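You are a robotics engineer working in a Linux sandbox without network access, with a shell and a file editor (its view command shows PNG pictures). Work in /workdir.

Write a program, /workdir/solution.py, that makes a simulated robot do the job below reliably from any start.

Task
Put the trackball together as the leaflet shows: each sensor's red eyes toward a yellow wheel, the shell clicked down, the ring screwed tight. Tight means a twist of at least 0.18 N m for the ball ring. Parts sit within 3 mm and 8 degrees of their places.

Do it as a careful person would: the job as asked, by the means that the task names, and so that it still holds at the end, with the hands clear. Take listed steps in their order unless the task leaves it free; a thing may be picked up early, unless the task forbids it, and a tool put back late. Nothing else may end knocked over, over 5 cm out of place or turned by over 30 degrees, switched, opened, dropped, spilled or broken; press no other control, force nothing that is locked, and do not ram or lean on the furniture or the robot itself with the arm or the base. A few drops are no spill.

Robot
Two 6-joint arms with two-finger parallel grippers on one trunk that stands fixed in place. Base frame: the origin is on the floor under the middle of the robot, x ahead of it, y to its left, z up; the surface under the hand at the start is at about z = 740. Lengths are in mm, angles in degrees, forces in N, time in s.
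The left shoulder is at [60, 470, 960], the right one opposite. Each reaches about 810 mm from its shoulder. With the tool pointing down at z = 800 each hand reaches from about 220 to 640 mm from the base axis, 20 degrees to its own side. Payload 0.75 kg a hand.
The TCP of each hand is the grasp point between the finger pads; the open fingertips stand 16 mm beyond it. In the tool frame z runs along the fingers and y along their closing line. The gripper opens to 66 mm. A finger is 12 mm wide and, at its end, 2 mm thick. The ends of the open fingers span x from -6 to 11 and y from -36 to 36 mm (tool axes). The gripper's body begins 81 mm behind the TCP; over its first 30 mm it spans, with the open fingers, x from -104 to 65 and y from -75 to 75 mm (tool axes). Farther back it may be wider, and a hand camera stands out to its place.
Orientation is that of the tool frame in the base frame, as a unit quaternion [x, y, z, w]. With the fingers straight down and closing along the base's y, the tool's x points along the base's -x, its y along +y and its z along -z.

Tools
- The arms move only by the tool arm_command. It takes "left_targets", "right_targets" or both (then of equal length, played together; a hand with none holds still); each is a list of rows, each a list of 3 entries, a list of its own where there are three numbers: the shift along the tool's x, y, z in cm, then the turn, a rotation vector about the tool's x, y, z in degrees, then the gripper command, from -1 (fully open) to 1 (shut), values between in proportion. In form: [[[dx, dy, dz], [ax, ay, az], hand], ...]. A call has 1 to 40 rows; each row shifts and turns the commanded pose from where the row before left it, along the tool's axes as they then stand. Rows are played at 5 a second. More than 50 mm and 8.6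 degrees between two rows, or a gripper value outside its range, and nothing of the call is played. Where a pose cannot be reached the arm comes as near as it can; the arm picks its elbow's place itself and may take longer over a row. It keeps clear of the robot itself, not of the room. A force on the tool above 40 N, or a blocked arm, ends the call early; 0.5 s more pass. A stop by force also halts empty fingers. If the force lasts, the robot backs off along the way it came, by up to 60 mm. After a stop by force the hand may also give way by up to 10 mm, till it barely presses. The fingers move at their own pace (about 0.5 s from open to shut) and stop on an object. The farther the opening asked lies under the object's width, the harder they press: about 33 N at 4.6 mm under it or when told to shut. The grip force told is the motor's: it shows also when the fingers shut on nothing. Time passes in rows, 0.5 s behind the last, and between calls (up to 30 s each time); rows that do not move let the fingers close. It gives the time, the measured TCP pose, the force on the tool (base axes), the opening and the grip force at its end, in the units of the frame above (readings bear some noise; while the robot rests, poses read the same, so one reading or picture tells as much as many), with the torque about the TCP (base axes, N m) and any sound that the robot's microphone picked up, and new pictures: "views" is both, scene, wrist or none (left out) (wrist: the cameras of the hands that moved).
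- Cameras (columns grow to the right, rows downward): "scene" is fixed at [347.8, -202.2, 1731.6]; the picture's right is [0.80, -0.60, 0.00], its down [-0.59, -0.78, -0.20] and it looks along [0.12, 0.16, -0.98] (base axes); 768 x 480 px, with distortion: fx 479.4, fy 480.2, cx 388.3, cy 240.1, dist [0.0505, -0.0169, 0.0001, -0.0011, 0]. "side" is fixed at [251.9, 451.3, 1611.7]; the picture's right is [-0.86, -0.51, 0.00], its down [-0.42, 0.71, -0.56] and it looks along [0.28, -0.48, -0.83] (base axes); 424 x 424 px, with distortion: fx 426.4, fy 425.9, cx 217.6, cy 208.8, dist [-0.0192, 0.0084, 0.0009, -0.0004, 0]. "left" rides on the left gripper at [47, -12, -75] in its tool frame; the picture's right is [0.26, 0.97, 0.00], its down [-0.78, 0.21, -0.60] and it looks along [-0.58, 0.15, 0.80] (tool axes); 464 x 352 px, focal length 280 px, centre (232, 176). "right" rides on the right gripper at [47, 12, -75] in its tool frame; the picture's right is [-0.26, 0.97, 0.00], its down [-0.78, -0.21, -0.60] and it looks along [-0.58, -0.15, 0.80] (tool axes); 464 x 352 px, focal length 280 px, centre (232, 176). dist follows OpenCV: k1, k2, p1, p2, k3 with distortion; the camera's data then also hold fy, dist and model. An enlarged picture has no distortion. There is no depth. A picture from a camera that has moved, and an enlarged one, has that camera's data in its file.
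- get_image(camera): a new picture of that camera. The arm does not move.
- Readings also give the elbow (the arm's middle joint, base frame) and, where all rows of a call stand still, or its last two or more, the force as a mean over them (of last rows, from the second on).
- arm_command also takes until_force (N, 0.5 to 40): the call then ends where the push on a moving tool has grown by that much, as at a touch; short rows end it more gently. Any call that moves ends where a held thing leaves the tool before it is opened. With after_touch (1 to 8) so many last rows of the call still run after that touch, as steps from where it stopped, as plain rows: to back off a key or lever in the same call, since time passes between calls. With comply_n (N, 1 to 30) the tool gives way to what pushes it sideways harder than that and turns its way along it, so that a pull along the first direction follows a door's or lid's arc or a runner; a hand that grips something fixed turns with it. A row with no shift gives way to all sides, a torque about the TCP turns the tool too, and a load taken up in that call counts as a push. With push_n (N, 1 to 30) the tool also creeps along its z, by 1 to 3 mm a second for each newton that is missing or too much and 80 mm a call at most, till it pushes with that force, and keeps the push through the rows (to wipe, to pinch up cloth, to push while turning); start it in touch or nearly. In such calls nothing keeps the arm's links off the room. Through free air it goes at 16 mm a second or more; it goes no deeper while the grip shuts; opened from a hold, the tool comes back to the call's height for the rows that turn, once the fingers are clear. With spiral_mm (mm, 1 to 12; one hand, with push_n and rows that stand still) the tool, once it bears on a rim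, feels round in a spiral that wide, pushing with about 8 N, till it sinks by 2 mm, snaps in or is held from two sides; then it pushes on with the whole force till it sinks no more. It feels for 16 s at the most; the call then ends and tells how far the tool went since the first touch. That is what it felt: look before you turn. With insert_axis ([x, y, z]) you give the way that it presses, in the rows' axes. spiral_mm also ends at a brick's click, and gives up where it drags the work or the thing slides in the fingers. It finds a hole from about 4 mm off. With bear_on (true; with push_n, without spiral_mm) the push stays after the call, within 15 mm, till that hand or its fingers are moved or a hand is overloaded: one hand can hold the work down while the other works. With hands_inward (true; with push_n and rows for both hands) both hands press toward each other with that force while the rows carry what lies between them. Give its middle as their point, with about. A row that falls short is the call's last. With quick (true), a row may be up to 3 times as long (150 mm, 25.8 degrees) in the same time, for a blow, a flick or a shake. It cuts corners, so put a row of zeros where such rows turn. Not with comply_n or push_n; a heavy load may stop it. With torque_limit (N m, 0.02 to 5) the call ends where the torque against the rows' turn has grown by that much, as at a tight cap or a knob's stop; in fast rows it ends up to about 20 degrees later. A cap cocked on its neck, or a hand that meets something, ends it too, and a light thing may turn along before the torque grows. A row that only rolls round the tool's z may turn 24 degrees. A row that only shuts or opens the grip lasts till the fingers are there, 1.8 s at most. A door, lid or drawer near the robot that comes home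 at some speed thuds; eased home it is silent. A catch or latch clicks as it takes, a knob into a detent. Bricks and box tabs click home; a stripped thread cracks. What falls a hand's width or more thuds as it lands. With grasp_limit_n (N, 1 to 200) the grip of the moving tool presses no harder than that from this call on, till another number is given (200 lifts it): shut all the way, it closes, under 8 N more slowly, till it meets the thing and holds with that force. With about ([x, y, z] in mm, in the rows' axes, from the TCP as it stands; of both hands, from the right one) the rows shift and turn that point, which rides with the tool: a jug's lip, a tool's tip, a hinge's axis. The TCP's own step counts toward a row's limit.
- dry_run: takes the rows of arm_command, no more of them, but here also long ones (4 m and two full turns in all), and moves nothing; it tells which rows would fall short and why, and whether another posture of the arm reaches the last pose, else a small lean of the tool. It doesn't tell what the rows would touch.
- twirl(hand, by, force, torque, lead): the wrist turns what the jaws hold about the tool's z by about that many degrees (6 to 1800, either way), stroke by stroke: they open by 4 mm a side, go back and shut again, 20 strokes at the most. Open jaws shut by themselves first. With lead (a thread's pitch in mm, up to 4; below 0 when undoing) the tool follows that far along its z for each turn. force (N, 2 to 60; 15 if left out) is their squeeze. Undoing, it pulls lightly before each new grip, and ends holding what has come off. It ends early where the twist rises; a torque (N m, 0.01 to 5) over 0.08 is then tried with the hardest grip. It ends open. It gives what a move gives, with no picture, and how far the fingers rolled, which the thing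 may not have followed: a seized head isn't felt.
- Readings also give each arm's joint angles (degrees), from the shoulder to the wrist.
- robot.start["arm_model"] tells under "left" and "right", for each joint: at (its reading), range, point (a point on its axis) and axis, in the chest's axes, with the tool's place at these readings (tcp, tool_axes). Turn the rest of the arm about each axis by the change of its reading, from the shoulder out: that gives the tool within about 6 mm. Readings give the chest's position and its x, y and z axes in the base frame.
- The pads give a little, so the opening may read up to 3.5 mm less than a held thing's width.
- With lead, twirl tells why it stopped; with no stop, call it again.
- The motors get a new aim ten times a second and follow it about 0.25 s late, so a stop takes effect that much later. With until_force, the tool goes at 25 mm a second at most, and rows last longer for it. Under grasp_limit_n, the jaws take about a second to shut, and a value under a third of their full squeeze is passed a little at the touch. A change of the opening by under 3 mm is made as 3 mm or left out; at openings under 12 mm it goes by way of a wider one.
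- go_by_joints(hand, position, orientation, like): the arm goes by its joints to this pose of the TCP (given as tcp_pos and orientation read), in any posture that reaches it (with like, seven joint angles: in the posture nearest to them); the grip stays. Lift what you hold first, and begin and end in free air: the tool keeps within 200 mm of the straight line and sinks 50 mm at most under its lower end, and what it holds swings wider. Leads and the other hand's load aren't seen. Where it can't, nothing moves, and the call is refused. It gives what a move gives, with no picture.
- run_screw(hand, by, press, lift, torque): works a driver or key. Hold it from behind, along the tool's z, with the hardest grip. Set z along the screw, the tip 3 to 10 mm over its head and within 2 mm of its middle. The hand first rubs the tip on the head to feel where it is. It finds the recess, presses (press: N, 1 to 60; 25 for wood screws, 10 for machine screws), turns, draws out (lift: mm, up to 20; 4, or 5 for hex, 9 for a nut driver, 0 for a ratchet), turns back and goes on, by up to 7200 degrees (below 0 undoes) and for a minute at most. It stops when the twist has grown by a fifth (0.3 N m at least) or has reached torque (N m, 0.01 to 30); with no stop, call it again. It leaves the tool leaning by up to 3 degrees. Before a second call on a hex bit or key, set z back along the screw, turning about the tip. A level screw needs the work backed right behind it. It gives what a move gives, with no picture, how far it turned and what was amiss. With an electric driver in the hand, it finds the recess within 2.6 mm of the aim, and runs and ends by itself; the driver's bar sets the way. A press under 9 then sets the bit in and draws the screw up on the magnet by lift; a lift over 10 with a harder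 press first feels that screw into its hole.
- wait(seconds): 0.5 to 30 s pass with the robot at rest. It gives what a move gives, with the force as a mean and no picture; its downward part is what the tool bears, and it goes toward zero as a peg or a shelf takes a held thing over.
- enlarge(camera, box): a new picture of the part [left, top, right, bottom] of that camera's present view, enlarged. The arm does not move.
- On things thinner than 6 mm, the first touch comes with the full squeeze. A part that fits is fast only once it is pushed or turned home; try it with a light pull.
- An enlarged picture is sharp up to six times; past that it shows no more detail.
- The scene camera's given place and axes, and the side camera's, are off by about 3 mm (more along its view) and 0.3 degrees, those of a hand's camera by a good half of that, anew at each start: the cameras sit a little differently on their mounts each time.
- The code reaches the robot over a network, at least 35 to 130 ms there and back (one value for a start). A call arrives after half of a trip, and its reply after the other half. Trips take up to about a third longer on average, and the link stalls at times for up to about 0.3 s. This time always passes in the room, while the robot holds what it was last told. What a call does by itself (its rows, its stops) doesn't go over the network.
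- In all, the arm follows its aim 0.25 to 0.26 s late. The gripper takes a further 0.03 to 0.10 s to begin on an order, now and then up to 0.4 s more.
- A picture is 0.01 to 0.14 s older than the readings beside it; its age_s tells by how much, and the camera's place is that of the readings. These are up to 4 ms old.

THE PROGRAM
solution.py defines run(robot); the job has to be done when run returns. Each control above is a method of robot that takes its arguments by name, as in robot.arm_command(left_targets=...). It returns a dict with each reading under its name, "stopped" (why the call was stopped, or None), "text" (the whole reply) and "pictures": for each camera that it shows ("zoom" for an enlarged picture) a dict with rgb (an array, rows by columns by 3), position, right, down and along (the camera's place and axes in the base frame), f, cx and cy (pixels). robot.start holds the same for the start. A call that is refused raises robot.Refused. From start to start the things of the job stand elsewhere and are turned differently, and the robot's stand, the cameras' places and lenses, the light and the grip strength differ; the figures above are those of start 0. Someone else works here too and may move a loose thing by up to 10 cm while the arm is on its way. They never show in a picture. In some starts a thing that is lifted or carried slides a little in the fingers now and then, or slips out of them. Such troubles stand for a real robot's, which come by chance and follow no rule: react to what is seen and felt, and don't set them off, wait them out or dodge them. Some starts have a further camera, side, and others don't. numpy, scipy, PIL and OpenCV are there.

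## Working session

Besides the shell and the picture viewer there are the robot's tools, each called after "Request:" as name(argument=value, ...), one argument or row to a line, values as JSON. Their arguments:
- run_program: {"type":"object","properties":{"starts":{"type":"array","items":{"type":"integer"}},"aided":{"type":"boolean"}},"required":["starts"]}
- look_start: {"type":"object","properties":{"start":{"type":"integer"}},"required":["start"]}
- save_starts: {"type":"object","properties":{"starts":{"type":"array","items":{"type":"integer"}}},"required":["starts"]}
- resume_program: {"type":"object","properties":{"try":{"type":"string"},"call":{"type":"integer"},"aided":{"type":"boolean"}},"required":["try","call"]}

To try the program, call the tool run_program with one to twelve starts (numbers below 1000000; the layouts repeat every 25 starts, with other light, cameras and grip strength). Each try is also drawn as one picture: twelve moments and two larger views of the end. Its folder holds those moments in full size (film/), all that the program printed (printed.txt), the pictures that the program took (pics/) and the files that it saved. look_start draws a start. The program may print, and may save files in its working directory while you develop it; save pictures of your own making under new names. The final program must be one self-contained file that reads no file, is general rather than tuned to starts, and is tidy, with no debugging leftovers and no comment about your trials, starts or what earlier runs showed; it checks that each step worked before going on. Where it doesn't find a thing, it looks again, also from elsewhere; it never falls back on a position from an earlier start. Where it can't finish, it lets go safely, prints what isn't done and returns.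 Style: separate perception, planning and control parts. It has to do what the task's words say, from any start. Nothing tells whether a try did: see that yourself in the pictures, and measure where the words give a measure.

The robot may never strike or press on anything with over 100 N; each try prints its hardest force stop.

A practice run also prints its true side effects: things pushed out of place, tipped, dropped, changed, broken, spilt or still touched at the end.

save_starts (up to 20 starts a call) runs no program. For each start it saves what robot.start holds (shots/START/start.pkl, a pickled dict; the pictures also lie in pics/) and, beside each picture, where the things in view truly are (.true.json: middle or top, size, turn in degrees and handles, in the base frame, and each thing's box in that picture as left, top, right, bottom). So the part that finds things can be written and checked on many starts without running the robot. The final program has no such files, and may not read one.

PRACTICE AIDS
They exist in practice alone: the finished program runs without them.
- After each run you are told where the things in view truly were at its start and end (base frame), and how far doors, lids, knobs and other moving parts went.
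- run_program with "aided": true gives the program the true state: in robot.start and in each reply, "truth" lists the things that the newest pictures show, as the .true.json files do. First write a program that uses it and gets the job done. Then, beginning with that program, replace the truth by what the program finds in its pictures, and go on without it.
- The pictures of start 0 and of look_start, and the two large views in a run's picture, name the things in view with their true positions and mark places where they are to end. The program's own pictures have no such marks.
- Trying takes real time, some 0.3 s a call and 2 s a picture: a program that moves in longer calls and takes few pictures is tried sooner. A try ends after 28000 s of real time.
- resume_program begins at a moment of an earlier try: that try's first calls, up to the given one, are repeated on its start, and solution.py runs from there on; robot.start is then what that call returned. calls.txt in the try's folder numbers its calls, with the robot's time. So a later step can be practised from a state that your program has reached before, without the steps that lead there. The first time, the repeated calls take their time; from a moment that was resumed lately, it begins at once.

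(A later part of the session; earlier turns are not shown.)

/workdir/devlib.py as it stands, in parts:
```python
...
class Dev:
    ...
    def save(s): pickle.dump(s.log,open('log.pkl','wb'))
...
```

```bash
cd /workdir && grep -n -A28 "def onward" solution.py | head -70; sed -n 1,60p solution.py
```

```text
1400:    def onward(grip, limit):
1401-        stance = seat and plan_seating(arm, bench.part_in(seat), grip, bodies, min(limit, detour))
1402-        return (stance.cost, 1) if stance else (detour, 0)
1403-
1404-    picks = [plan_pick(arm, part, HANDLINGS[part.shape], bodies, onward, dislike)]
1405-    if not (picks[0] and picks[0].cost < detour):
1406-        picks += [plan_pick(arm, part, makeshift, bodies, lambda grip, limit: (detour + 10, 0), dislike)
1407-                  for makeshift in MAKESHIFTS.get(part.shape, ())]
1408-    return cheapest(picks)
1409-
1410-
1411-def plan_stand(arm, bench):
1412-    """The free stand, as near to the robot as may be, into which the arm best puts the sensor that it holds."""
1413-    options = []
1414-    for stand in bench.free_stands():
1415-        goal = bench.part_in(stand)
1416-        stance = plan_seating(arm, goal, inv(arm.load.frame), bench.bodies())
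1417-        options += [(stance.cost + goal.place[0], stand)] if stance else []
1418-    return min(options, key=cost_of)[1] if options else None
1419-
1420-
1421-def plan_glimpse(arm, thing):
1422-    """A grip that heeds no other thing, from over which the thing can be looked at."""
1423-    return plan_pick(arm, thing, HANDLINGS[thing.shape], [], lambda grip, limit: (0.0, 0), lambda hand: 0.0)
1424-
1425-
1426-def cheapest(plans):
1427-    return min(filter(None, plans), key=cost_of, default=None)
1428-
--
1496:    def onward(grip, limit):
1497-        start = bench.base.frame @ grip
1498-        for progress in (1.0, 0.6, 0.35, 0.2):
1499-            path = [shifted(start, shift) for shift in stretch_of(lane, progress)]
1500-            middle, end = path[(len(path) - 1) // 2], path[-1]
1501-            clear_of_robot = end[0, 3] > NEAREST_X and room(end, 26, [])[1] > 10
1502-            if clear_of_robot and arm.chain.strain(start, middle, end, above(end, 35)) < np.inf:
1503-                cramp = 6 - min(distance(apply(hand, BODY_POINTS), others, 6) for hand in path)
1504-                return 50 * (1 - progress) + 25 * (1 - (start[:3, 1] @ unit(lane[-1])) ** 2) + 5 * cramp, progress
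1505-        return np.inf, 0
1506-
1507-    return cheapest(plan_pick(arm, bench.base, handle, bench.bodies(), onward, dislike) for handle in HANDLES)
1508-
1509-
1510-def plan_laying_down(arm, bench):
1511-    """How to stand the hand so that its load lies, as level as may be, on a free spot of the table; or None."""
1512-    shape, hold = arm.load.body
1513-    size = np.linalg.norm(shape.corners[:, :2], axis=1).max()
1514-    places = grid((220, 440), (arm.sign * 170, arm.sign * 400), TABLE, 10.0)
1515-    cramp = np.maximum(size + 30 - Floor(bench.bodies()).clearance(places), 0)
1516-    place = places[np.argmin(10 * cramp + np.linalg.norm(places[:, :2] - (300, arm.sign * 240), axis=1))]
1517-    righting = turn_of(turn_between(inv(hold)[:3, 2], -Z))
1518-    options = []
1519-    for yaw, share in itertools.product(range(0, 360, 30), (0, 0.35, 0.7, 1)):
1520-        lying = pose(place, turn(Z * yaw) @ turn(share * righting))
1521-        lying = shifted(lying, Z * (TABLE + 2 - apply(lying, shape.corners)[:, 2].min()))
1522-        options.append((2 * share * np.linalg.norm(righting), lying @ inv(hold)))
1523-    return best_stance(arm, options, arm.handling, bench.bodies())
1524-
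"""Assemble the trackball: rollers, sensors, shell, ball and ring, in the leaflet's order."""
import collections
import itertools

import cv2
import numpy as np
from scipy import ndimage
from scipy.spatial import ConvexHull
from scipy.spatial.transform import Rotation


# ----------------------------------------------------------------------------- geometry

X, Y, Z = np.eye(3)
DOWN = np.diag([-1.0, 1.0, -1.0])


def unit(v):
    v = np.asarray(v, float)
    return v / np.maximum(np.linalg.norm(v, axis=-1, keepdims=True), 1e-12)


def turn(vector):
    """Rotation matrix of a rotation vector in degrees."""
    return cv2.Rodrigues(np.radians(np.asarray(vector, float)))[0]


def turn_of(rotation):
    """Rotation vector, in degrees, of a rotation matrix."""
    return Rotation.from_matrix(rotation).as_rotvec(degrees=True)


def turn_between(a, b):
    """The shortest rotation that takes direction a to direction b."""
    axis = np.cross(unit(a), unit(b))
    return turn(unit(axis) * np.degrees(np.arctan2(np.linalg.norm(axis), unit(a) @ unit(b))))


def pose(position=(0, 0, 0), rotation=None):
    frame = np.eye(4)
    frame[:3, 3] = position
    if rotation is not None:
        frame[:3, :3] = rotation
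    return frame


def flat(x, y, z, yaw):
    return pose((x, y, z), turn(Z * yaw))


def inv(frame):
    return pose(-frame[:3, :3].T @ frame[:3, 3], frame[:3, :3].T)


def apply(frame, points):
    return np.asarray(points, float) @ frame[:3, :3].T + frame[:3, 3]


def shifted(frame, shift):
    return pose(frame[:3, 3] + shift, frame[:3, :3])
```

Request:
run_program(
  starts=[512,513,514,515,516,517,518,519,520,521,522,523],
)

```text
start 512: the program ran to its end; ended at 727 s after 438 calls; force stops 0; side effects: none; picture: runs/072_start512/film.png
truly, at the start (base frame, mm): trackball base middle [549.0, 41.0, 752.0], turned 14.0 degrees; encoder roller middle [541.0, 384.0, 748.0], turned -62.0 degrees; sensor board middle [552.0, 168.0, 762.0], turned -90.0 degrees; encoder roller middle [404.0, 250.0, 748.0], turned -51.0 degrees; sensor board middle [478.0, 168.0, 762.0], turned -90.0 degrees; idler roller middle [421.0, 189.0, 749.0], turned 163.0 degrees; tracker ball middle [572.0, -304.0, 769.0], turned 119.0 degrees; trackball shell middle [499.0, -140.0, 766.0], turned 175.0 degrees; ball ring middle [430.0, -313.0, 751.0], turned -108.0 degrees; shell holder middle [520.0, -200.0, 754.0], turned -90.0 degrees; roller holder middle [520.0, 220.0, 754.0], turned -90.0 degrees
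truly, at the end (base frame, mm): trackball base middle [301.0, 18.0, 752.0], turned 19.0 degrees; encoder roller middle [322.0, 25.0, 760.0], turned 109.0 degrees; sensor board middle [331.0, -4.0, 760.0], turned 109.0 degrees; encoder roller middle [277.0, 47.0, 760.0], turned 19.0 degrees; sensor board middle [249.0, 36.0, 760.0], turned 19.0 degrees; idler roller middle [287.0, 10.0, 760.0], turned 154.0 degrees; tracker ball middle [297.0, 30.0, 771.0], turned 110.0 degrees; trackball shell middle [301.0, 18.0, 764.0], turned 19.0 degrees; ball ring middle [297.0, 30.0, 780.0], turned 72.0 degrees
The trackball is assembled.

start 513: the program ran to its end; ended at 844 s after 512 calls; force stops 0; side effects: none; picture: runs/072_start513/film.png
truly, at the start (base frame, mm): trackball base middle [579.0, -27.0, 752.0], turned -25.0 degrees; encoder roller middle [586.0, 164.0, 758.0], turned -78.0 degrees; sensor board middle [552.0, 118.0, 762.0], turned -90.0 degrees; encoder roller middle [518.0, 208.0, 763.0], turned -90.0 degrees; sensor board middle [478.0, 118.0, 762.0], turned -90.0 degrees; idler roller middle [406.0, 183.0, 746.0], turned 77.0 degrees; tracker ball middle [567.0, -331.0, 773.0], turned -102.0 degrees; trackball shell middle [550.0, -208.0, 766.0], turned -102.0 degrees; ball ring middle [440.0, -323.0, 752.0], turned -89.0 degrees; roller holder middle [520.0, 170.0, 754.0], turned -90.0 degrees; shell holder middle [547.0, -253.0, 754.0], turned -102.0 degrees; trackball leaflet middle [782.0, 47.0, 873.0], turned -87.0 degrees
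truly, at the end (base frame, mm): trackball base middle [298.0, 18.0, 752.0], turned -32.0 degrees; encoder roller middle [317.0, 6.0, 760.0], turned 58.0 degrees; sensor board middle [301.0, -19.0, 760.0], turned 58.0 degrees; encoder roller middle [306.0, 54.0, 760.0], turned -32.0 degrees; sensor board middle [280.0, 70.0, 760.0], turned -32.0 degrees; idler roller middle [283.0, 23.0, 760.0], turned -77.0 degrees; tracker ball middle [305.0, 29.0, 771.0], turned -104.0 degrees; trackball shell middle [298.0, 18.0, 764.0], turned -32.0 degrees; ball ring middle [305.0, 29.0, 780.0], turned 110.0 degrees
Setback: the right arm was stopped in row 3 (right hand): the held thing left the tool; the commanded pose is now the measured one.
Setback: the encoder roller is not where it was.
The trackball is assembled.

start 514: the program ran to its end; ended at 752 s after 476 calls; force stops 0; side effects: none; picture: runs/072_start514/film.png
truly, at the start (base frame, mm): trackball base middle [517.0, 22.0, 752.0], turned -95.0 degrees; encoder roller middle [565.0, 258.0, 763.0], turned -90.0 degrees; sensor board middle [552.0, 168.0, 762.0], turned -90.0 degrees; encoder roller middle [518.0, 258.0, 763.0], turned -90.0 degrees; sensor board middle [478.0, 168.0, 762.0], turned -90.0 degrees; idler roller middle [439.0, 164.0, 756.0], turned -75.0 degrees; tracker ball middle [552.0, -238.0, 769.0], turned 64.0 degrees; trackball shell middle [463.0, -169.0, 766.0], turned 107.0 degrees; ball ring middle [440.0, -291.0, 752.0], turned 127.0 degrees; shell holder middle [527.0, -199.0, 754.0], turned -89.0 degrees; roller holder middle [520.0, 220.0, 754.0], turned -90.0 degrees
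truly, at the end (base frame, mm): trackball base middle [286.0, 28.0, 752.0], turned -91.0 degrees; encoder roller middle [285.0, 6.0, 760.0], turned -1.0 degrees; sensor board middle [255.0, 7.0, 760.0], turned -1.0 degrees; encoder roller middle [321.0, 40.0, 760.0], turned -91.0 degrees; sensor board middle [322.0, 71.0, 760.0], turned -91.0 degrees; idler roller middle [284.0, 44.0, 760.0], turned -136.0 degrees; tracker ball middle [299.0, 28.0, 771.0], turned 65.0 degrees; trackball shell middle [286.0, 28.0, 764.0], turned -91.0 degrees; ball ring middle [299.0, 28.0, 780.0], turned -35.0 degrees
Setback: the ring is not where it was.
The trackball is assembled.

start 515: the program ran to its end; ended at 735 s after 461 calls; force stops 0; side effects: none; picture: runs/072_start515/film.png
truly, at the start (base frame, mm): trackball base middle [473.0, 28.0, 752.0], turned 142.0 degrees; encoder roller middle [561.0, 362.0, 748.0], turned -25.0 degrees; sensor board middle [576.0, 165.0, 762.0], turned -91.0 degrees; encoder roller middle [412.0, 233.0, 748.0], turned 67.0 degrees; sensor board middle [502.0, 166.0, 762.0], turned -91.0 degrees; idler roller middle [514.0, 253.0, 756.0], turned -37.0 degrees; tracker ball middle [606.0, -318.0, 769.0], turned -55.0 degrees; trackball shell middle [485.0, -164.0, 766.0], turned -14.0 degrees; ball ring middle [483.0, -296.0, 754.0], turned -13.0 degrees; shell holder middle [564.0, -207.0, 754.0], turned -91.0 degrees; roller holder middle [545.0, 218.0, 754.0], turned -91.0 degrees
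truly, at the end (base frame, mm): trackball base middle [303.0, 37.0, 752.0], turned 143.0 degrees; encoder roller middle [285.0, 50.0, 760.0], turned -127.0 degrees; sensor board middle [303.0, 74.0, 760.0], turned -127.0 degrees; encoder roller middle [292.0, 1.0, 760.0], turned 143.0 degrees; sensor board middle [317.0, -16.0, 760.0], turned 143.0 degrees; idler roller middle [317.0, 30.0, 760.0], turned -82.0 degrees; tracker ball middle [295.0, 27.0, 771.0], turned -59.0 degrees; trackball shell middle [303.0, 37.0, 764.0], turned 144.0 degrees; ball ring middle [295.0, 27.0, 780.0], turned 155.0 degrees
Setback: the base is not where it was.
The trackball is assembled.

start 516: the program ran to its end; ended at 719 s after 444 calls; force stops 0; side effects: none; picture: runs/072_start516/film.png
truly, at the start (base frame, mm): trackball base middle [540.0, 40.0, 752.0], turned -104.0 degrees; encoder roller middle [522.0, 202.0, 758.0], turned -4.0 degrees; sensor board middle [540.0, 166.0, 762.0], turned -91.0 degrees; encoder roller middle [499.0, 363.0, 748.0], turned -25.0 degrees; sensor board middle [466.0, 167.0, 762.0], turned -91.0 degrees; idler roller middle [431.0, 283.0, 756.0], turned -57.0 degrees; tracker ball middle [556.0, -278.0, 773.0], turned -97.0 degrees; trackball shell middle [470.0, -129.0, 764.0], turned -55.0 degrees; ball ring middle [443.0, -288.0, 753.0], turned -48.0 degrees; shell holder middle [530.0, -202.0, 754.0], turned -97.0 degrees; roller holder middle [509.0, 219.0, 754.0], turned -91.0 degrees
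truly, at the end (base frame, mm): trackball base middle [277.0, 42.0, 752.0], turned -101.0 degrees; encoder roller middle [314.0, 47.0, 760.0], turned -101.0 degrees; sensor board middle [320.0, 77.0, 760.0], turned -101.0 degrees; encoder roller middle [272.0, 20.0, 760.0], turned -11.0 degrees; sensor board middle [243.0, 26.0, 760.0], turned -11.0 degrees; idler roller middle [277.0, 58.0, 760.0], turned -146.0 degrees; tracker ball middle [289.0, 39.0, 771.0], turned -84.0 degrees; trackball shell middle [277.0, 42.0, 764.0], turned -102.0 degrees; ball ring middle [289.0, 39.0, 780.0], turned 133.0 degrees
The trackball is assembled.

start 517: the program ran to its end; ended at 836 s after 522 calls; force stops 0; side effects: none; picture: runs/072_start517/film.png
truly, at the start (base frame, mm): trackball base middle [514.0, 32.0, 752.0], turned 139.0 degrees; encoder roller middle [565.0, 279.0, 748.0], turned 97.0 degrees; sensor board middle [502.0, 168.0, 762.0], turned -90.0 degrees; encoder roller middle [360.0, 182.0, 748.0], turned 69.0 degrees; sensor board middle [428.0, 168.0, 762.0], turned -90.0 degrees; idler roller middle [395.0, 243.0, 756.0], turned 52.0 degrees; tracker ball middle [500.0, -317.0, 769.0], turned 9.0 degrees; trackball shell middle [399.0, -148.0, 765.0], turned 164.0 degrees; ball ring middle [415.0, -272.0, 755.0], turned 86.0 degrees; shell holder middle [462.0, -207.0, 754.0], turned -94.0 degrees; roller holder middle [470.0, 220.0, 754.0], turned -90.0 degrees
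truly, at the end (base frame, mm): trackball base middle [307.0, 40.0, 752.0], turned 143.0 degrees; encoder roller middle [290.0, 54.0, 760.0], turned -127.0 degrees; sensor board middle [321.0, -14.0, 760.0], turned 143.0 degrees; encoder roller middle [296.0, 4.0, 760.0], turned 143.0 degrees; sensor board middle [309.0, 77.0, 760.0], turned -127.0 degrees; idler roller middle [322.0, 33.0, 760.0], turned 98.0 degrees; tracker ball middle [300.0, 30.0, 771.0], turned 0.0 degrees; trackball shell middle [307.0, 40.0, 764.0], turned 143.0 degrees; ball ring middle [300.0, 30.0, 780.0], turned -107.0 degrees; shell holder middle [462.0, -207.0, 754.0], turned -94.0 degrees; roller holder middle [470.0, 220.0, 754.0], turned -90.0 degrees
Setback: the shell has popped.
The trackball is assembled.

start 518: the program ran to its end; ended at 954 s after 569 calls; force stops 0; side effects: none; picture: runs/072_start518/film.png
truly, at the start (base frame, mm): trackball base middle [534.0, 30.0, 752.0], turned -91.0 degrees; encoder roller middle [427.0, 199.0, 758.0], turned -175.0 degrees; sensor board middle [537.0, 168.0, 762.0], turned -83.0 degrees; encoder roller middle [607.0, 140.0, 748.0], turned 102.0 degrees; sensor board middle [463.0, 159.0, 762.0], turned -83.0 degrees; idler roller middle [440.0, 247.0, 763.0], turned -83.0 degrees; tracker ball middle [531.0, -259.0, 769.0], turned -101.0 degrees; trackball shell middle [477.0, -141.0, 766.0], turned 65.0 degrees; ball ring middle [455.0, -286.0, 755.0], turned 72.0 degrees; roller holder middle [498.0, 216.0, 754.0], turned -83.0 degrees; shell holder middle [518.0, -189.0, 754.0], turned -77.0 degrees
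truly, at the end (base frame, mm): trackball base middle [317.0, 24.0, 752.0], turned -76.0 degrees; encoder roller middle [347.0, 45.0, 760.0], turned -76.0 degrees; sensor board middle [340.0, 74.0, 760.0], turned -76.0 degrees; encoder roller middle [322.0, 2.0, 760.0], turned 14.0 degrees; sensor board middle [292.0, -4.0, 760.0], turned 14.0 degrees; idler roller middle [309.0, 39.0, 760.0], turned -121.0 degrees; tracker ball middle [329.0, 27.0, 771.0], turned -113.0 degrees; trackball shell middle [317.0, 24.0, 764.0], turned -76.0 degrees; ball ring middle [329.0, 27.0, 780.0], turned -111.0 degrees; roller holder middle [498.0, 217.0, 754.0], turned -83.0 degrees
Setback: the left arm was stopped in row 4 (left hand): the held thing left the tool; the commanded pose is now the measured one.
Setback: the right arm was stopped in row 32 (right hand): the held thing left the tool; the commanded pose is now the measured one.
The trackball is assembled.

start 519: the program ran to its end; ended at 813 s after 499 calls; force stops 0; side effects: none; picture: runs/072_start519/film.png
truly, at the start (base frame, mm): trackball base middle [569.0, -24.0, 752.0], turned 103.0 degrees; encoder roller middle [453.0, 281.0, 748.0], turned -5.0 degrees; sensor board middle [573.0, 120.0, 762.0], turned -80.0 degrees; encoder roller middle [505.0, 143.0, 758.0], turned -161.0 degrees; sensor board middle [500.0, 107.0, 762.0], turned -80.0 degrees; idler roller middle [534.0, 56.0, 746.0], turned -27.0 degrees; tracker ball middle [566.0, -293.0, 769.0], turned 5.0 degrees; trackball shell middle [494.0, -179.0, 766.0], turned 76.0 degrees; ball ring middle [465.0, -348.0, 755.0], turned -138.0 degrees; shell holder middle [520.0, -250.0, 754.0], turned -90.0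 degrees; roller holder middle [532.0, 166.0, 754.0], turned -80.0 degrees
truly, at the end (base frame, mm): trackball base middle [307.0, 35.0, 752.0], turned 98.0 degrees; encoder roller middle [304.0, 57.0, 760.0], turned -172.0 degrees; sensor board middle [334.0, 61.0, 760.0], turned -172.0 degrees; encoder roller middle [274.0, 17.0, 760.0], turned 98.0 degrees; sensor board middle [279.0, -13.0, 760.0], turned 98.0 degrees; idler roller middle [312.0, 19.0, 760.0], turned 53.0 degrees; tracker ball middle [294.0, 33.0, 771.0], turned 15.0 degrees; trackball shell middle [307.0, 35.0, 764.0], turned 98.0 degrees; ball ring middle [294.0, 33.0, 780.0], turned 36.0 degrees
Setback: the right arm was stopped in row 7 (right hand): the held thing left the tool; the commanded pose is now the measured one.
The trackball is assembled.

start 520: the program ran to its end; ended at 835 s after 481 calls; force stops 0; side effects: none; picture: runs/072_start520/film.png
truly, at the start (base frame, mm): trackball base middle [439.0, 24.0, 752.0], turned -171.0 degrees; encoder roller middle [469.0, 117.0, 748.0], turned -2.0 degrees; sensor board middle [577.0, 166.0, 762.0], turned -93.0 degrees; encoder roller middle [552.0, 396.0, 748.0], turned -52.0 degrees; sensor board middle [503.0, 170.0, 762.0], turned -93.0 degrees; idler roller middle [520.0, 234.0, 756.0], turned -75.0 degrees; tracker ball middle [544.0, -282.0, 773.0], turned -102.0 degrees; trackball shell middle [497.0, -147.0, 766.0], turned -15.0 degrees; ball ring middle [454.0, -308.0, 753.0], turned 167.0 degrees; roller holder middle [547.0, 220.0, 754.0], turned -93.0 degrees; shell holder middle [524.0, -204.0, 754.0], turned -102.0 degrees
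truly, at the end (base frame, mm): trackball base middle [297.0, 40.0, 752.0], turned -167.0 degrees; encoder roller middle [275.0, 35.0, 760.0], turned -77.0 degrees; sensor board middle [269.0, 65.0, 760.0], turned -77.0 degrees; encoder roller middle [317.0, 9.0, 760.0], turned -167.0 degrees; sensor board middle [346.0, 16.0, 760.0], turned -167.0 degrees; idler roller middle [311.0, 47.0, 760.0], turned 148.0 degrees; tracker ball middle [299.0, 28.0, 771.0], turned -87.0 degrees; trackball shell middle [297.0, 40.0, 764.0], turned -167.0 degrees; ball ring middle [299.0, 28.0, 780.0], turned 11.0 degrees
Setback: the idler roller is not where it was.
Setback: the ring is not where it was.
The trackball is assembled.

start 521: the program ran to its end; ended at 789 s after 482 calls; force stops 0; side effects: none; picture: runs/072_start521/film.png
truly, at the start (base frame, mm): trackball base middle [450.0, 36.0, 752.0], turned 56.0 degrees; encoder roller middle [565.0, 258.0, 763.0], turned -90.0 degrees; sensor board middle [552.0, 168.0, 762.0], turned -90.0 degrees; encoder roller middle [518.0, 258.0, 763.0], turned -90.0 degrees; sensor board middle [478.0, 168.0, 762.0], turned -90.0 degrees; idler roller middle [425.0, 165.0, 751.0], turned 168.0 degrees; tracker ball middle [561.0, -309.0, 769.0], turned -169.0 degrees; trackball shell middle [526.0, -160.0, 766.0], turned -89.0 degrees; ball ring middle [476.0, -309.0, 755.0], turned 42.0 degrees; roller holder middle [520.0, 220.0, 754.0], turned -90.0 degrees; shell holder middle [533.0, -205.0, 754.0], turned -89.0 degrees
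truly, at the end (base frame, mm): trackball base middle [302.0, 23.0, 752.0], turned 50.0 degrees; encoder roller middle [317.0, 39.0, 760.0], turned 140.0 degrees; sensor board middle [339.0, 20.0, 760.0], turned 140.0 degrees; encoder roller middle [266.0, 35.0, 760.0], turned 50.0 degrees; sensor board middle [248.0, 12.0, 760.0], turned 50.0 degrees; idler roller middle [294.0, 9.0, 760.0], turned -175.0 degrees; tracker ball middle [292.0, 31.0, 771.0], turned 176.0 degrees; trackball shell middle [302.0, 23.0, 764.0], turned 50.0 degrees; ball ring middle [292.0, 31.0, 780.0], turned -122.0 degrees
Setback: the base is not where it was.
The trackball is assembled.

start 522: the program ran to its end; ended at 716 s after 438 calls; force stops 0; side effects: none; picture: runs/072_start522/film.png
truly, at the start (base frame, mm): trackball base middle [510.0, 41.0, 752.0], turned 119.0 degrees; encoder roller middle [515.0, 258.0, 763.0], turned -90.0 degrees; sensor board middle [502.0, 168.0, 762.0], turned -90.0 degrees; encoder roller middle [449.0, 280.0, 758.0], turned -78.0 degrees; sensor board middle [428.0, 168.0, 762.0], turned -90.0 degrees; idler roller middle [324.0, 292.0, 746.0], turned 93.0 degrees; tracker ball middle [475.0, -252.0, 769.0], turned -118.0 degrees; trackball shell middle [402.0, -130.0, 764.0], turned 166.0 degrees; ball ring middle [381.0, -289.0, 753.0], turned 116.0 degrees; roller holder middle [470.0, 220.0, 754.0], turned -90.0 degrees; shell holder middle [470.0, -200.0, 754.0], turned -90.0 degrees; trackball leaflet middle [725.0, 100.0, 873.0], turned -91.0 degrees
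truly, at the end (base frame, mm): trackball base middle [302.0, 31.0, 752.0], turned 120.0 degrees; encoder roller middle [278.0, 2.0, 760.0], turned 120.0 degrees; sensor board middle [318.0, 65.0, 760.0], turned -150.0 degrees; encoder roller middle [291.0, 50.0, 760.0], turned -150.0 degrees; sensor board middle [293.0, -24.0, 760.0], turned 120.0 degrees; idler roller middle [312.0, 19.0, 760.0], turned 75.0 degrees; tracker ball middle [291.0, 25.0, 771.0], turned -116.0 degrees; trackball shell middle [302.0, 31.0, 764.0], turned 119.0 degrees; ball ring middle [291.0, 25.0, 780.0], turned -69.0 degrees; roller holder middle [470.0, 220.0, 754.0], turned -90.0 degrees; shell holder middle [470.0, -199.0, 754.0], turned -90.0 degrees
The trackball is assembled.

start 523: the program ran to its end; ended at 752 s after 475 calls; force stops 0; side effects: none; picture: runs/072_start523/film.png
truly, at the start (base frame, mm): trackball base middle [455.0, 22.0, 752.0], turned -87.0 degrees; encoder roller middle [492.0, 254.0, 763.0], turned -92.0 degrees; sensor board middle [476.0, 164.0, 762.0], turned -92.0 degrees; encoder roller middle [445.0, 256.0, 763.0], turned -92.0 degrees; sensor board middle [402.0, 167.0, 762.0], turned -92.0 degrees; idler roller middle [416.0, 114.0, 746.0], turned 13.0 degrees; tracker ball middle [530.0, -250.0, 773.0], turned -82.0 degrees; trackball shell middle [402.0, -120.0, 764.0], turned -96.0 degrees; ball ring middle [400.0, -251.0, 753.0], turned -114.0 degrees; shell holder middle [485.0, -184.0, 754.0], turned -82.0 degrees; roller holder middle [446.0, 218.0, 754.0], turned -92.0 degrees
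truly, at the end (base frame, mm): trackball base middle [295.0, 34.0, 752.0], turned -80.0 degrees; encoder roller middle [298.0, 12.0, 760.0], turned 10.0 degrees; sensor board middle [268.0, 7.0, 760.0], turned 10.0 degrees; encoder roller middle [327.0, 53.0, 760.0], turned -80.0 degrees; sensor board middle [322.0, 83.0, 760.0], turned -80.0 degrees; idler roller middle [289.0, 49.0, 760.0], turned 55.0 degrees; tracker ball middle [307.0, 36.0, 771.0], turned -68.0 degrees; trackball shell middle [295.0, 34.0, 764.0], turned -80.0 degrees; ball ring middle [307.0, 36.0, 780.0], turned 72.0 degrees; roller holder middle [444.0, 218.0, 754.0], turned -92.0 degrees; shell holder middle [485.0, -184.0, 754.0], turned -83.0 degrees
The trackball is assembled.
```

View /workdir/runs/072_start517/film.png

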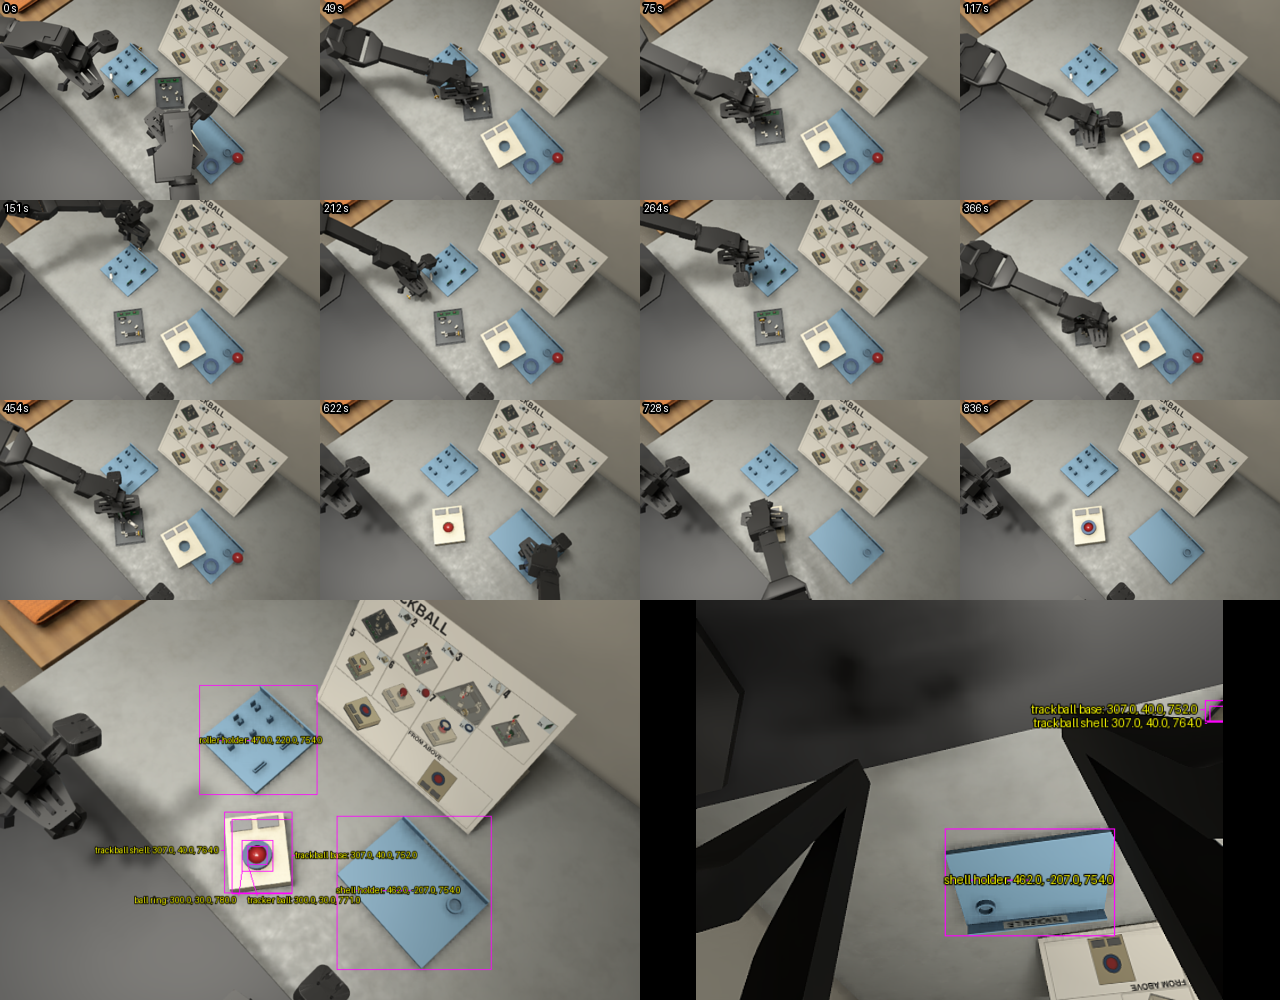

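```bash
cd /workdir && for s in 513 518 519; do echo == $s; ls runs/072_start$s | head; grep -n -i "left the tool" runs/072_start$s/calls.txt | cut -c1-260; done; echo; head -5 runs/072_start518/calls.txt | cut -c1-260; echo; grep -n -i "left the tool" runs/071_start510/calls.txt | cut -c1-260; grep -n "popped" solution.py
```

```text
== 513
calls.txt
film
film.png
pics
printed.txt
solution.py
== 518
calls.txt
film
film.png
pics
printed.txt
solution.py
== 519
calls.txt
film
film.png
pics
printed.txt
solution.py

1 1.4 s arm_command
2 1.5 s get_image
3 3.0 s arm_command
4 3.1 s get_image
5 5.2 s go_by_joints

2242:        """Press a shell that has popped down anew, with the open fingertips on both sides of its neck."""
2301:                raise Setback("the shell has popped")
```

```bash
cd /workdir && sed -n 2195,2348p solution.py
```

```text
            if self.goes_in(arm, hand):
                return stance.opening
        self.bench.inspected = False
        raise Setback(f"the {KINDS[seat.shape].name} does not go into its seat")

    def goes_in(self, arm, hand):
        """Whether the load can be lowered until the hand is there; a sensor that sticks halfway gets a second push."""
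        shape = arm.load.shape
        bottom = shifted(hand, -Z * (0 if any(HANDLINGS[shape].drops) else 3))
        arm.sink(bottom)
        if shape is SENSOR and 2.5 < arm.hand[2, 3] - hand[2, 3] < 5.4:
            arm.sink(bottom)
        return arm.hand[2, 3] - hand[2, 3] < 3.2 and not (shape is SENSOR and self.gave_way(arm))

    def seat_load(self, arm, seat):
        bench = self.bench
        bench.inspected = bench.inspected and seat not in bench.inner
        bench.catch.holds = bench.catch.holds and bench.shell.filled
        opening = self.insert(arm, seat)
        if seat is bench.shell:
            self.press_shell(arm)
        seat.doubtful = not seat.filled
        arm.let_go(opening)
        arm.back_off(25, 3.0)
        self.see_base(arm)
        if seat.doubtful:
            seen = self.see_seat(arm, seat)
            if seen is None:
                raise Setback(f"the {KINDS[seat.shape].name} is not seen in its seat")
            bench.account_for(seat, seen)

    def press_shell(self, arm):
        """Press harder and harder until the shell is heard to snap in."""
        bench, hand = self.bench, arm.hand
        try:
            for force in range(6, 23, 2):
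                if not bench.catch.holds:
                    arm.lean(hand, -force * Z, 2)
        finally:
            if bench.catch.holds:
                bench.shell.filled, arm.load = True, None
        if not bench.catch.holds:
            bench.inspected = False
            arm.relax()
            raise Setback("the shell does not snap in")

    def click_shell(self):
        """Press a shell that has popped down anew, with the open fingertips on both sides of its neck."""
        arm = self.arm_over_neck()
        hand = plan_neck_stance(arm, self.bench, SHELL_TOP)
        arm.settle(shifted(hand, 12 * Z), 0.8)
        arm.sink(shifted(hand, -3 * Z))
        self.press_shell(arm)
        arm.relax()
        arm.back_off(25, 4.0)

    def put_by(self, arm):
        """Put the load where it can be taken anew: a sensor into a free stand, anything else on the table."""
        stand = arm.load.shape is SENSOR and plan_stand(arm, self.bench)
        if not stand:
            self.lay_down(arm)
            return
        opening = self.insert(arm, stand)
        self.bench.things.append(self.bench.part_in(stand))
        arm.let_go(opening)
        arm.back_off(25, 3.0)

    def lay_down(self, arm):
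        """Put the load on a free spot of the table."""
        self.engage(arm)
        stance = plan_laying_down(arm, self.bench)
        if stance is None:
            raise Setback("there is no room to put a part down")
        arm.travel(shifted(stance.hand, Z * 14))
        arm.sink(shifted(stance.hand, -Z * 12))
        laid = arm.carried
        self.bench.things.append(Thing(laid.shape, shifted(laid.frame, Z * self.bench.sunk(*laid.body))))
        arm.let_go(stance.opening)
        arm.back_off(25, 4.0)

    # --- screwing the ring

    def arm_over_neck(self):
        """Bring the arm that reaches it best over the neck, and return it."""
        over_neck = pose(self.bench.neck + 42 * Z, DOWN)
        arm = min(self.arms, key=lambda arm: np.linalg.norm(arm.chain.wrist(over_neck)) - 60 * (arm is self.working))
        self.look_over_base(arm)
        return arm

    def tighten(self):
        """Turn the ring, stroke by stroke, until the wrist feels the twist that is asked for with some to spare."""
        bench, arm = self.bench, self.arm_over_neck()
        height = self.ring_height(arm)
        for _ in range(5):
            arm.roll(-STROKE - 6 - arm.rolled, 24)
            idle = arm.idle_twist()
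            grip = plan_neck_stance(arm, bench, height + 4)
            arm.settle(shifted(grip, 8 * Z), 0.8)
            if arm.sink(grip) < 3.0:
                arm.grip(0)
            if not HANDLINGS[RING].holds(arm.opening):
                raise Setback("the grip on the ring failed")
            tight = self.screw(arm, idle + TWIST)
            arm.let_go(FULL_OPENING)
            arm.glide(shifted(arm.hand, 22 * Z), 4.0)
            if not bench.catch.holds:
                raise Setback("the shell has popped")
            self.see_base(arm)
            height = self.ring_height(arm)
            if tight and height < RING_SEAT[2, 3] - RING_TRAVEL + 1.3:
                bench.tight = True
                return
        raise Setback("the ring does not get tight")

    def ring_height(self, arm):
        """How high the ring sits on the neck."""
        bench, seen = self.bench, self.see_seat(arm, self.bench.ring)
        if seen is None or not bench.is_seated(bench.ring, seen):
            bench.ring.filled, bench.ring.doubtful = False, True
            raise Setback("the ring is not on the neck")
        return (inv(bench.base.frame) @ seen)[2, 3]

    def screw(self, arm, twist):
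        """One stroke, in steps that get shorter as the twist rises; returns whether it was reached."""
        arm.lean(arm.hand, -4 * Z)
        step = 1.5
        while arm.rolled < STROKE - 10 and arm.twist < twist and self.bench.catch.holds:
            step = np.clip((twist - arm.twist) / 0.02, 2, min(2 * step, 14))
            arm.roll(step, 7)
        return arm.twist >= twist

    # --- the end

    def leave(self):
        """Put down whatever is held and get both hands clear."""
        for arm in sorted(self.arms, key=lambda arm: arm is not self.working):
            attempt(self.withdraw, arm)
            for put in (self.put_by, self.lay_down):
                if arm.load:
                    attempt(put, arm)
            attempt(arm.park)

    def report(self):
        undone = self.bench.undone
        print("Not done: " + "; ".join(undone) + "." if undone else "The trackball is assembled.")


def run(robot):
    job = Job(robot)
    try:
        job.run()
    finally:
        job.leave()
        job.report()
```

View /workdir/runs/072_start518/film.png

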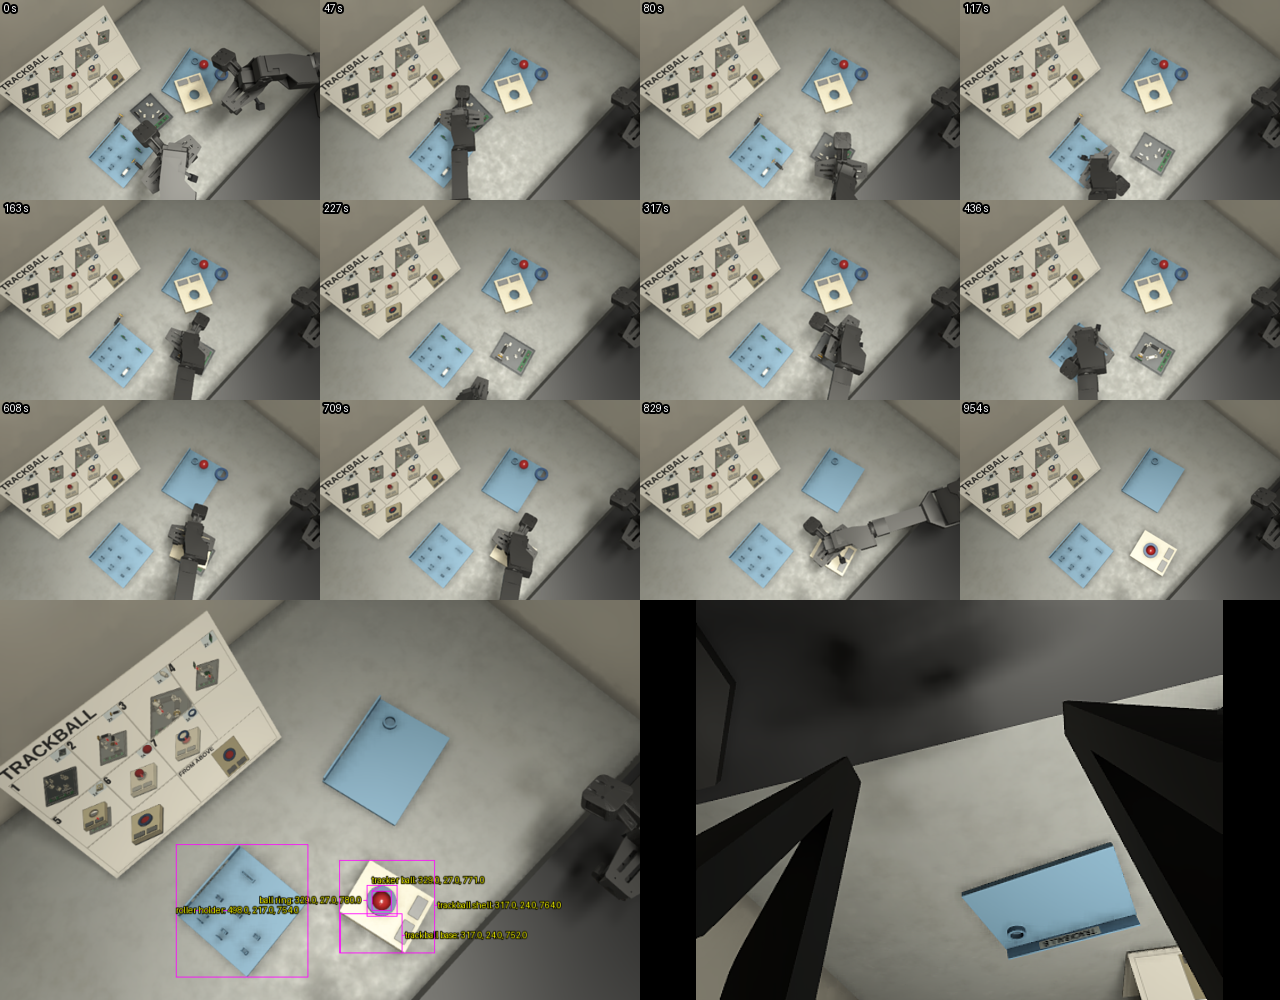

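```bash
cd /workdir && for s in 513 518 519 517; do echo == $s; cat runs/072_start$s/printed.txt; ls runs/072_start$s/pics | wc -l; grep -v -E " (arm_command|get_image|enlarge)$" runs/072_start$s/calls.txt | awk '{printf "%s:%s:%s ", $1,$2,$4}' | cut -c1-1500; echo; done
```

```text
== 513
Setback: the right arm was stopped in row 3 (right hand): the held thing left the tool; the commanded pose is now the measured one.
Setback: the encoder roller is not where it was.
The trackball is assembled.
256
5:5.2:go_by_joints 10:10.2:go_by_joints 45:74.6:go_by_joints 51:91.9:go_by_joints 90:165.8:go_by_joints 91:166.6:go_by_joints 511:843.5:go_by_joints 512:844.3:go_by_joints 

== 518
Setback: the left arm was stopped in row 4 (left hand): the held thing left the tool; the commanded pose is now the measured one.
Setback: the right arm was stopped in row 32 (right hand): the held thing left the tool; the commanded pose is now the measured one.
The trackball is assembled.
250
5:5.2:go_by_joints 10:10.5:go_by_joints 48:84.2:go_by_joints 49:85.0:go_by_joints 319:574.3:go_by_joints 323:583.0:go_by_joints 568:953.3:go_by_joints 569:954.1:go_by_joints 

== 519
Setback: the right arm was stopped in row 7 (right hand): the held thing left the tool; the commanded pose is now the measured one.
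The trackball is assembled.
228
5:5.1:go_by_joints 10:9.7:go_by_joints 287:504.3:go_by_joints 291:513.6:go_by_joints 498:811.9:go_by_joints 499:812.7:go_by_joints 

== 517
Setback: the shell has popped.
The trackball is assembled.
238
5:4.9:go_by_joints 10:9.9:go_by_joints 455:740.0:go_by_joints 458:750.9:go_by_joints 521:835.4:go_by_joints 522:836.1:go_by_joints 
```

```bash
cd /workdir && for s in 513 518 519; do echo == $s; ls runs/072_start$s/pics | grep -v json | grep -E "scene" | tr '\n' ' '; echo; done; ls runs/072_start518/pics | grep -v json | sed -n 60,90p | tr '\n' ' '; echo; sed -n 300,330p runs/072_start518/calls.txt | tr '\n' ';'; echo; sed -n 270,295p runs/072_start519/calls.txt | tr '\n' ';'; echo; sed -n 25,52p runs/072_start513/calls.txt | tr '\n' ';'
```

```text
== 513
000_scene.png 
== 518
000_scene.png 
== 519
000_scene.png 
270_zoom.png 280_zoom.png 284_zoom.png 285_zoom.png 290_zoom.png 291_zoom.png 293_zoom.png 307_zoom.png 312_zoom.png 315_zoom.png 316_zoom.png 324_zoom.png 328_zoom.png 329_zoom.png 334_zoom.png 335_zoom.png 336_zoom.png 337_zoom.png 338_zoom.png 339_zoom.png 344_zoom.png 346_zoom.png 351_zoom.png 353_zoom.png 360_zoom.png 369_zoom.png 370_zoom.png 371_zoom.png 372_zoom.png 373_zoom.png 374_zoom.png 
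300 534.8 s arm_command;301 534.9 s enlarge;302 537.5 s arm_command;303 537.6 s enlarge;304 540.1 s arm_command;305 548.0 s arm_command;306 549.8 s arm_command;307 549.9 s enlarge;308 551.9 s arm_command;309 552.1 s enlarge;310 554.2 s arm_command;311 556.0 s arm_command;312 557.7 s arm_command;313 559.3 s arm_command;314 560.7 s arm_command;315 563.7 s arm_command;316 563.8 s enlarge;317 566.1 s arm_command;318 573.5 s arm_command;319 574.3 s go_by_joints;320 575.5 s arm_command;321 577.0 s arm_command;322 582.1 s arm_command;323 583.0 s go_by_joints;324 583.1 s enlarge;325 583.2 s enlarge;326 583.3 s enlarge;327 583.4 s enlarge;328 583.5 s enlarge;329 583.7 s enlarge;330 595.2 s arm_command;
270 479.7 s arm_command;271 479.8 s enlarge;272 481.7 s arm_command;273 481.8 s enlarge;274 484.4 s arm_command;275 487.7 s arm_command;276 489.5 s arm_command;277 489.5 s enlarge;278 491.6 s arm_command;279 491.6 s enlarge;280 493.7 s arm_command;281 495.3 s arm_command;282 496.8 s arm_command;283 498.2 s arm_command;284 501.2 s arm_command;285 501.2 s enlarge;286 503.6 s arm_command;287 504.3 s go_by_joints;288 505.5 s arm_command;289 506.8 s arm_command;290 512.8 s arm_command;291 513.6 s go_by_joints;292 513.7 s enlarge;293 513.7 s enlarge;294 513.8 s enlarge;295 513.9 s enlarge;
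25 41.3 s arm_command;26 43.3 s arm_command;27 45.3 s arm_command;28 47.3 s arm_command;29 48.9 s arm_command;30 50.5 s arm_command;31 52.1 s arm_command;32 53.5 s arm_command;33 54.5 s arm_command;34 55.9 s arm_command;35 57.7 s arm_command;36 59.5 s arm_command;37 61.3 s arm_command;38 63.3 s arm_command;39 65.3 s arm_command;40 67.1 s arm_command;41 68.9 s arm_command;42 70.7 s arm_command;43 72.5 s arm_command;44 73.8 s arm_command;45 74.6 s go_by_joints;46 75.8 s arm_command;47 77.6 s arm_command;48 80.6 s arm_command;49 89.3 s arm_command;50 91.0 s arm_command;51 91.9 s go_by_joints;52 92.0 s enlarge;
```

```bash
cd /workdir && python - <<'E'
import glob,os,re
from PIL import Image, ImageDraw
rows=[]
for s,lo,hi in ((518,305,340),(519,272,305),(513,15,62)):
    fs=[f for f in sorted(glob.glob(f'runs/072_start{s}/pics/*.png')) if lo<=int(os.path.basename(f)[:3])<=hi]
    print(s,[os.path.basename(f) for f in fs])
    rows.append((s,fs[:12]))
W,H=250,190
im=Image.new('RGB',(W*6,H*6))
for r,(s,fs) in enumerate(rows):
    for i,f in enumerate(fs):
        p=Image.open(f).convert('RGB'); p.thumbnail((W,H))
        ImageDraw.Draw(p).text((2,2),f"{s} {os.path.basename(f)}",fill=(255,255,0))
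        im.paste(p,((i%6)*W,(2*r+i//6)*H))
im.save('/tmp/slips072.png')
E
```

```text
518 ['307_zoom.png', '312_zoom.png', '315_zoom.png', '316_zoom.png', '324_zoom.png', '328_zoom.png', '329_zoom.png', '334_zoom.png', '335_zoom.png', '336_zoom.png', '337_zoom.png', '338_zoom.png', '339_zoom.png']
519 ['272_zoom.png', '274_zoom.png', '275_zoom.png', '286_zoom.png', '290_zoom.png', '291_zoom.png', '297_zoom.png', '298_zoom.png', '299_zoom.png', '300_zoom.png', '301_zoom.png', '302_zoom.png']
513 ['015_zoom.png', '016_zoom.png', '017_zoom.png', '018_zoom.png', '019_zoom.png', '020_zoom.png', '025_zoom.png', '028_zoom.png']
```

View /tmp/slips072.png

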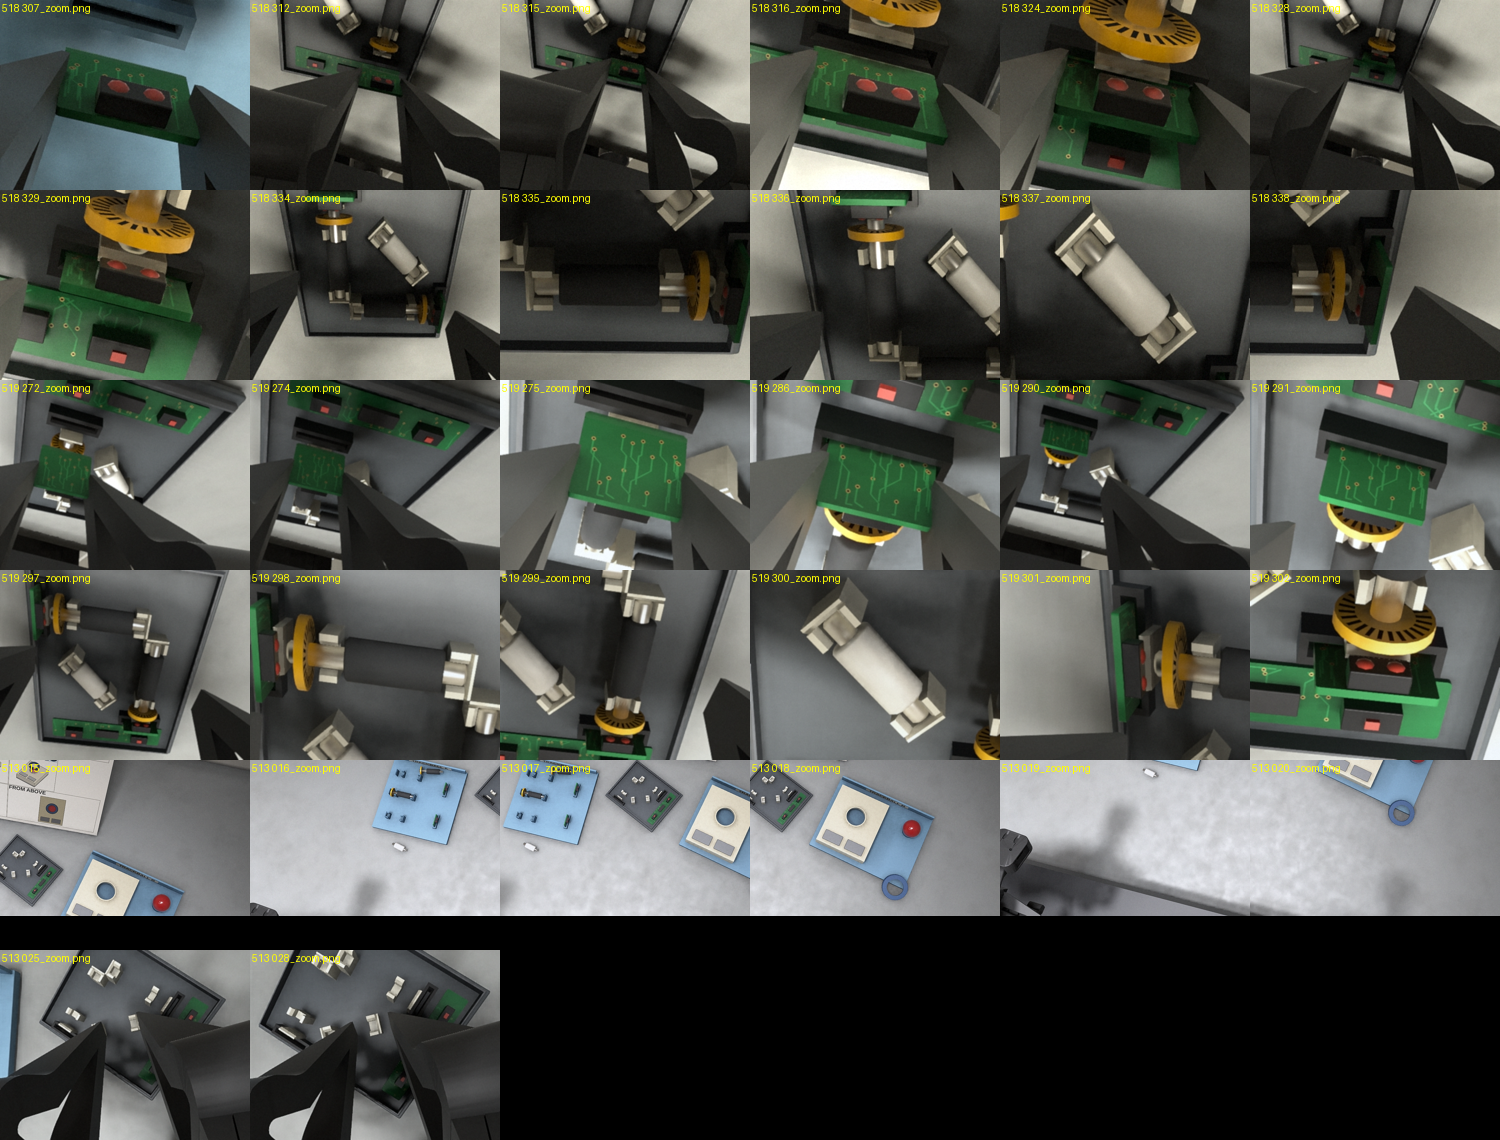

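```bash
cd /workdir && python - <<'E'
import glob,os,re
from PIL import Image, ImageDraw
rows=[]
for s,lo,hi in ((518,340,400),(519,303,370),(513,29,90)):
    fs=[f for f in sorted(glob.glob(f'runs/072_start{s}/pics/*.png')) if lo<=int(os.path.basename(f)[:3])<=hi]
    rows.append((s,fs[:14]))
W,H=220,165
im=Image.new('RGB',(W*7,H*6))
for r,(s,fs) in enumerate(rows):
    for i,f in enumerate(fs):
        p=Image.open(f).convert('RGB'); p.thumbnail((W,H))
        ImageDraw.Draw(p).text((2,2),f"{s} {os.path.basename(f)}",fill=(255,255,0))
        im.paste(p,((i%7)*W,(2*r+i//7)*H))
im.save('/tmp/slips072b.png')
E
```

```text
(no output)
```

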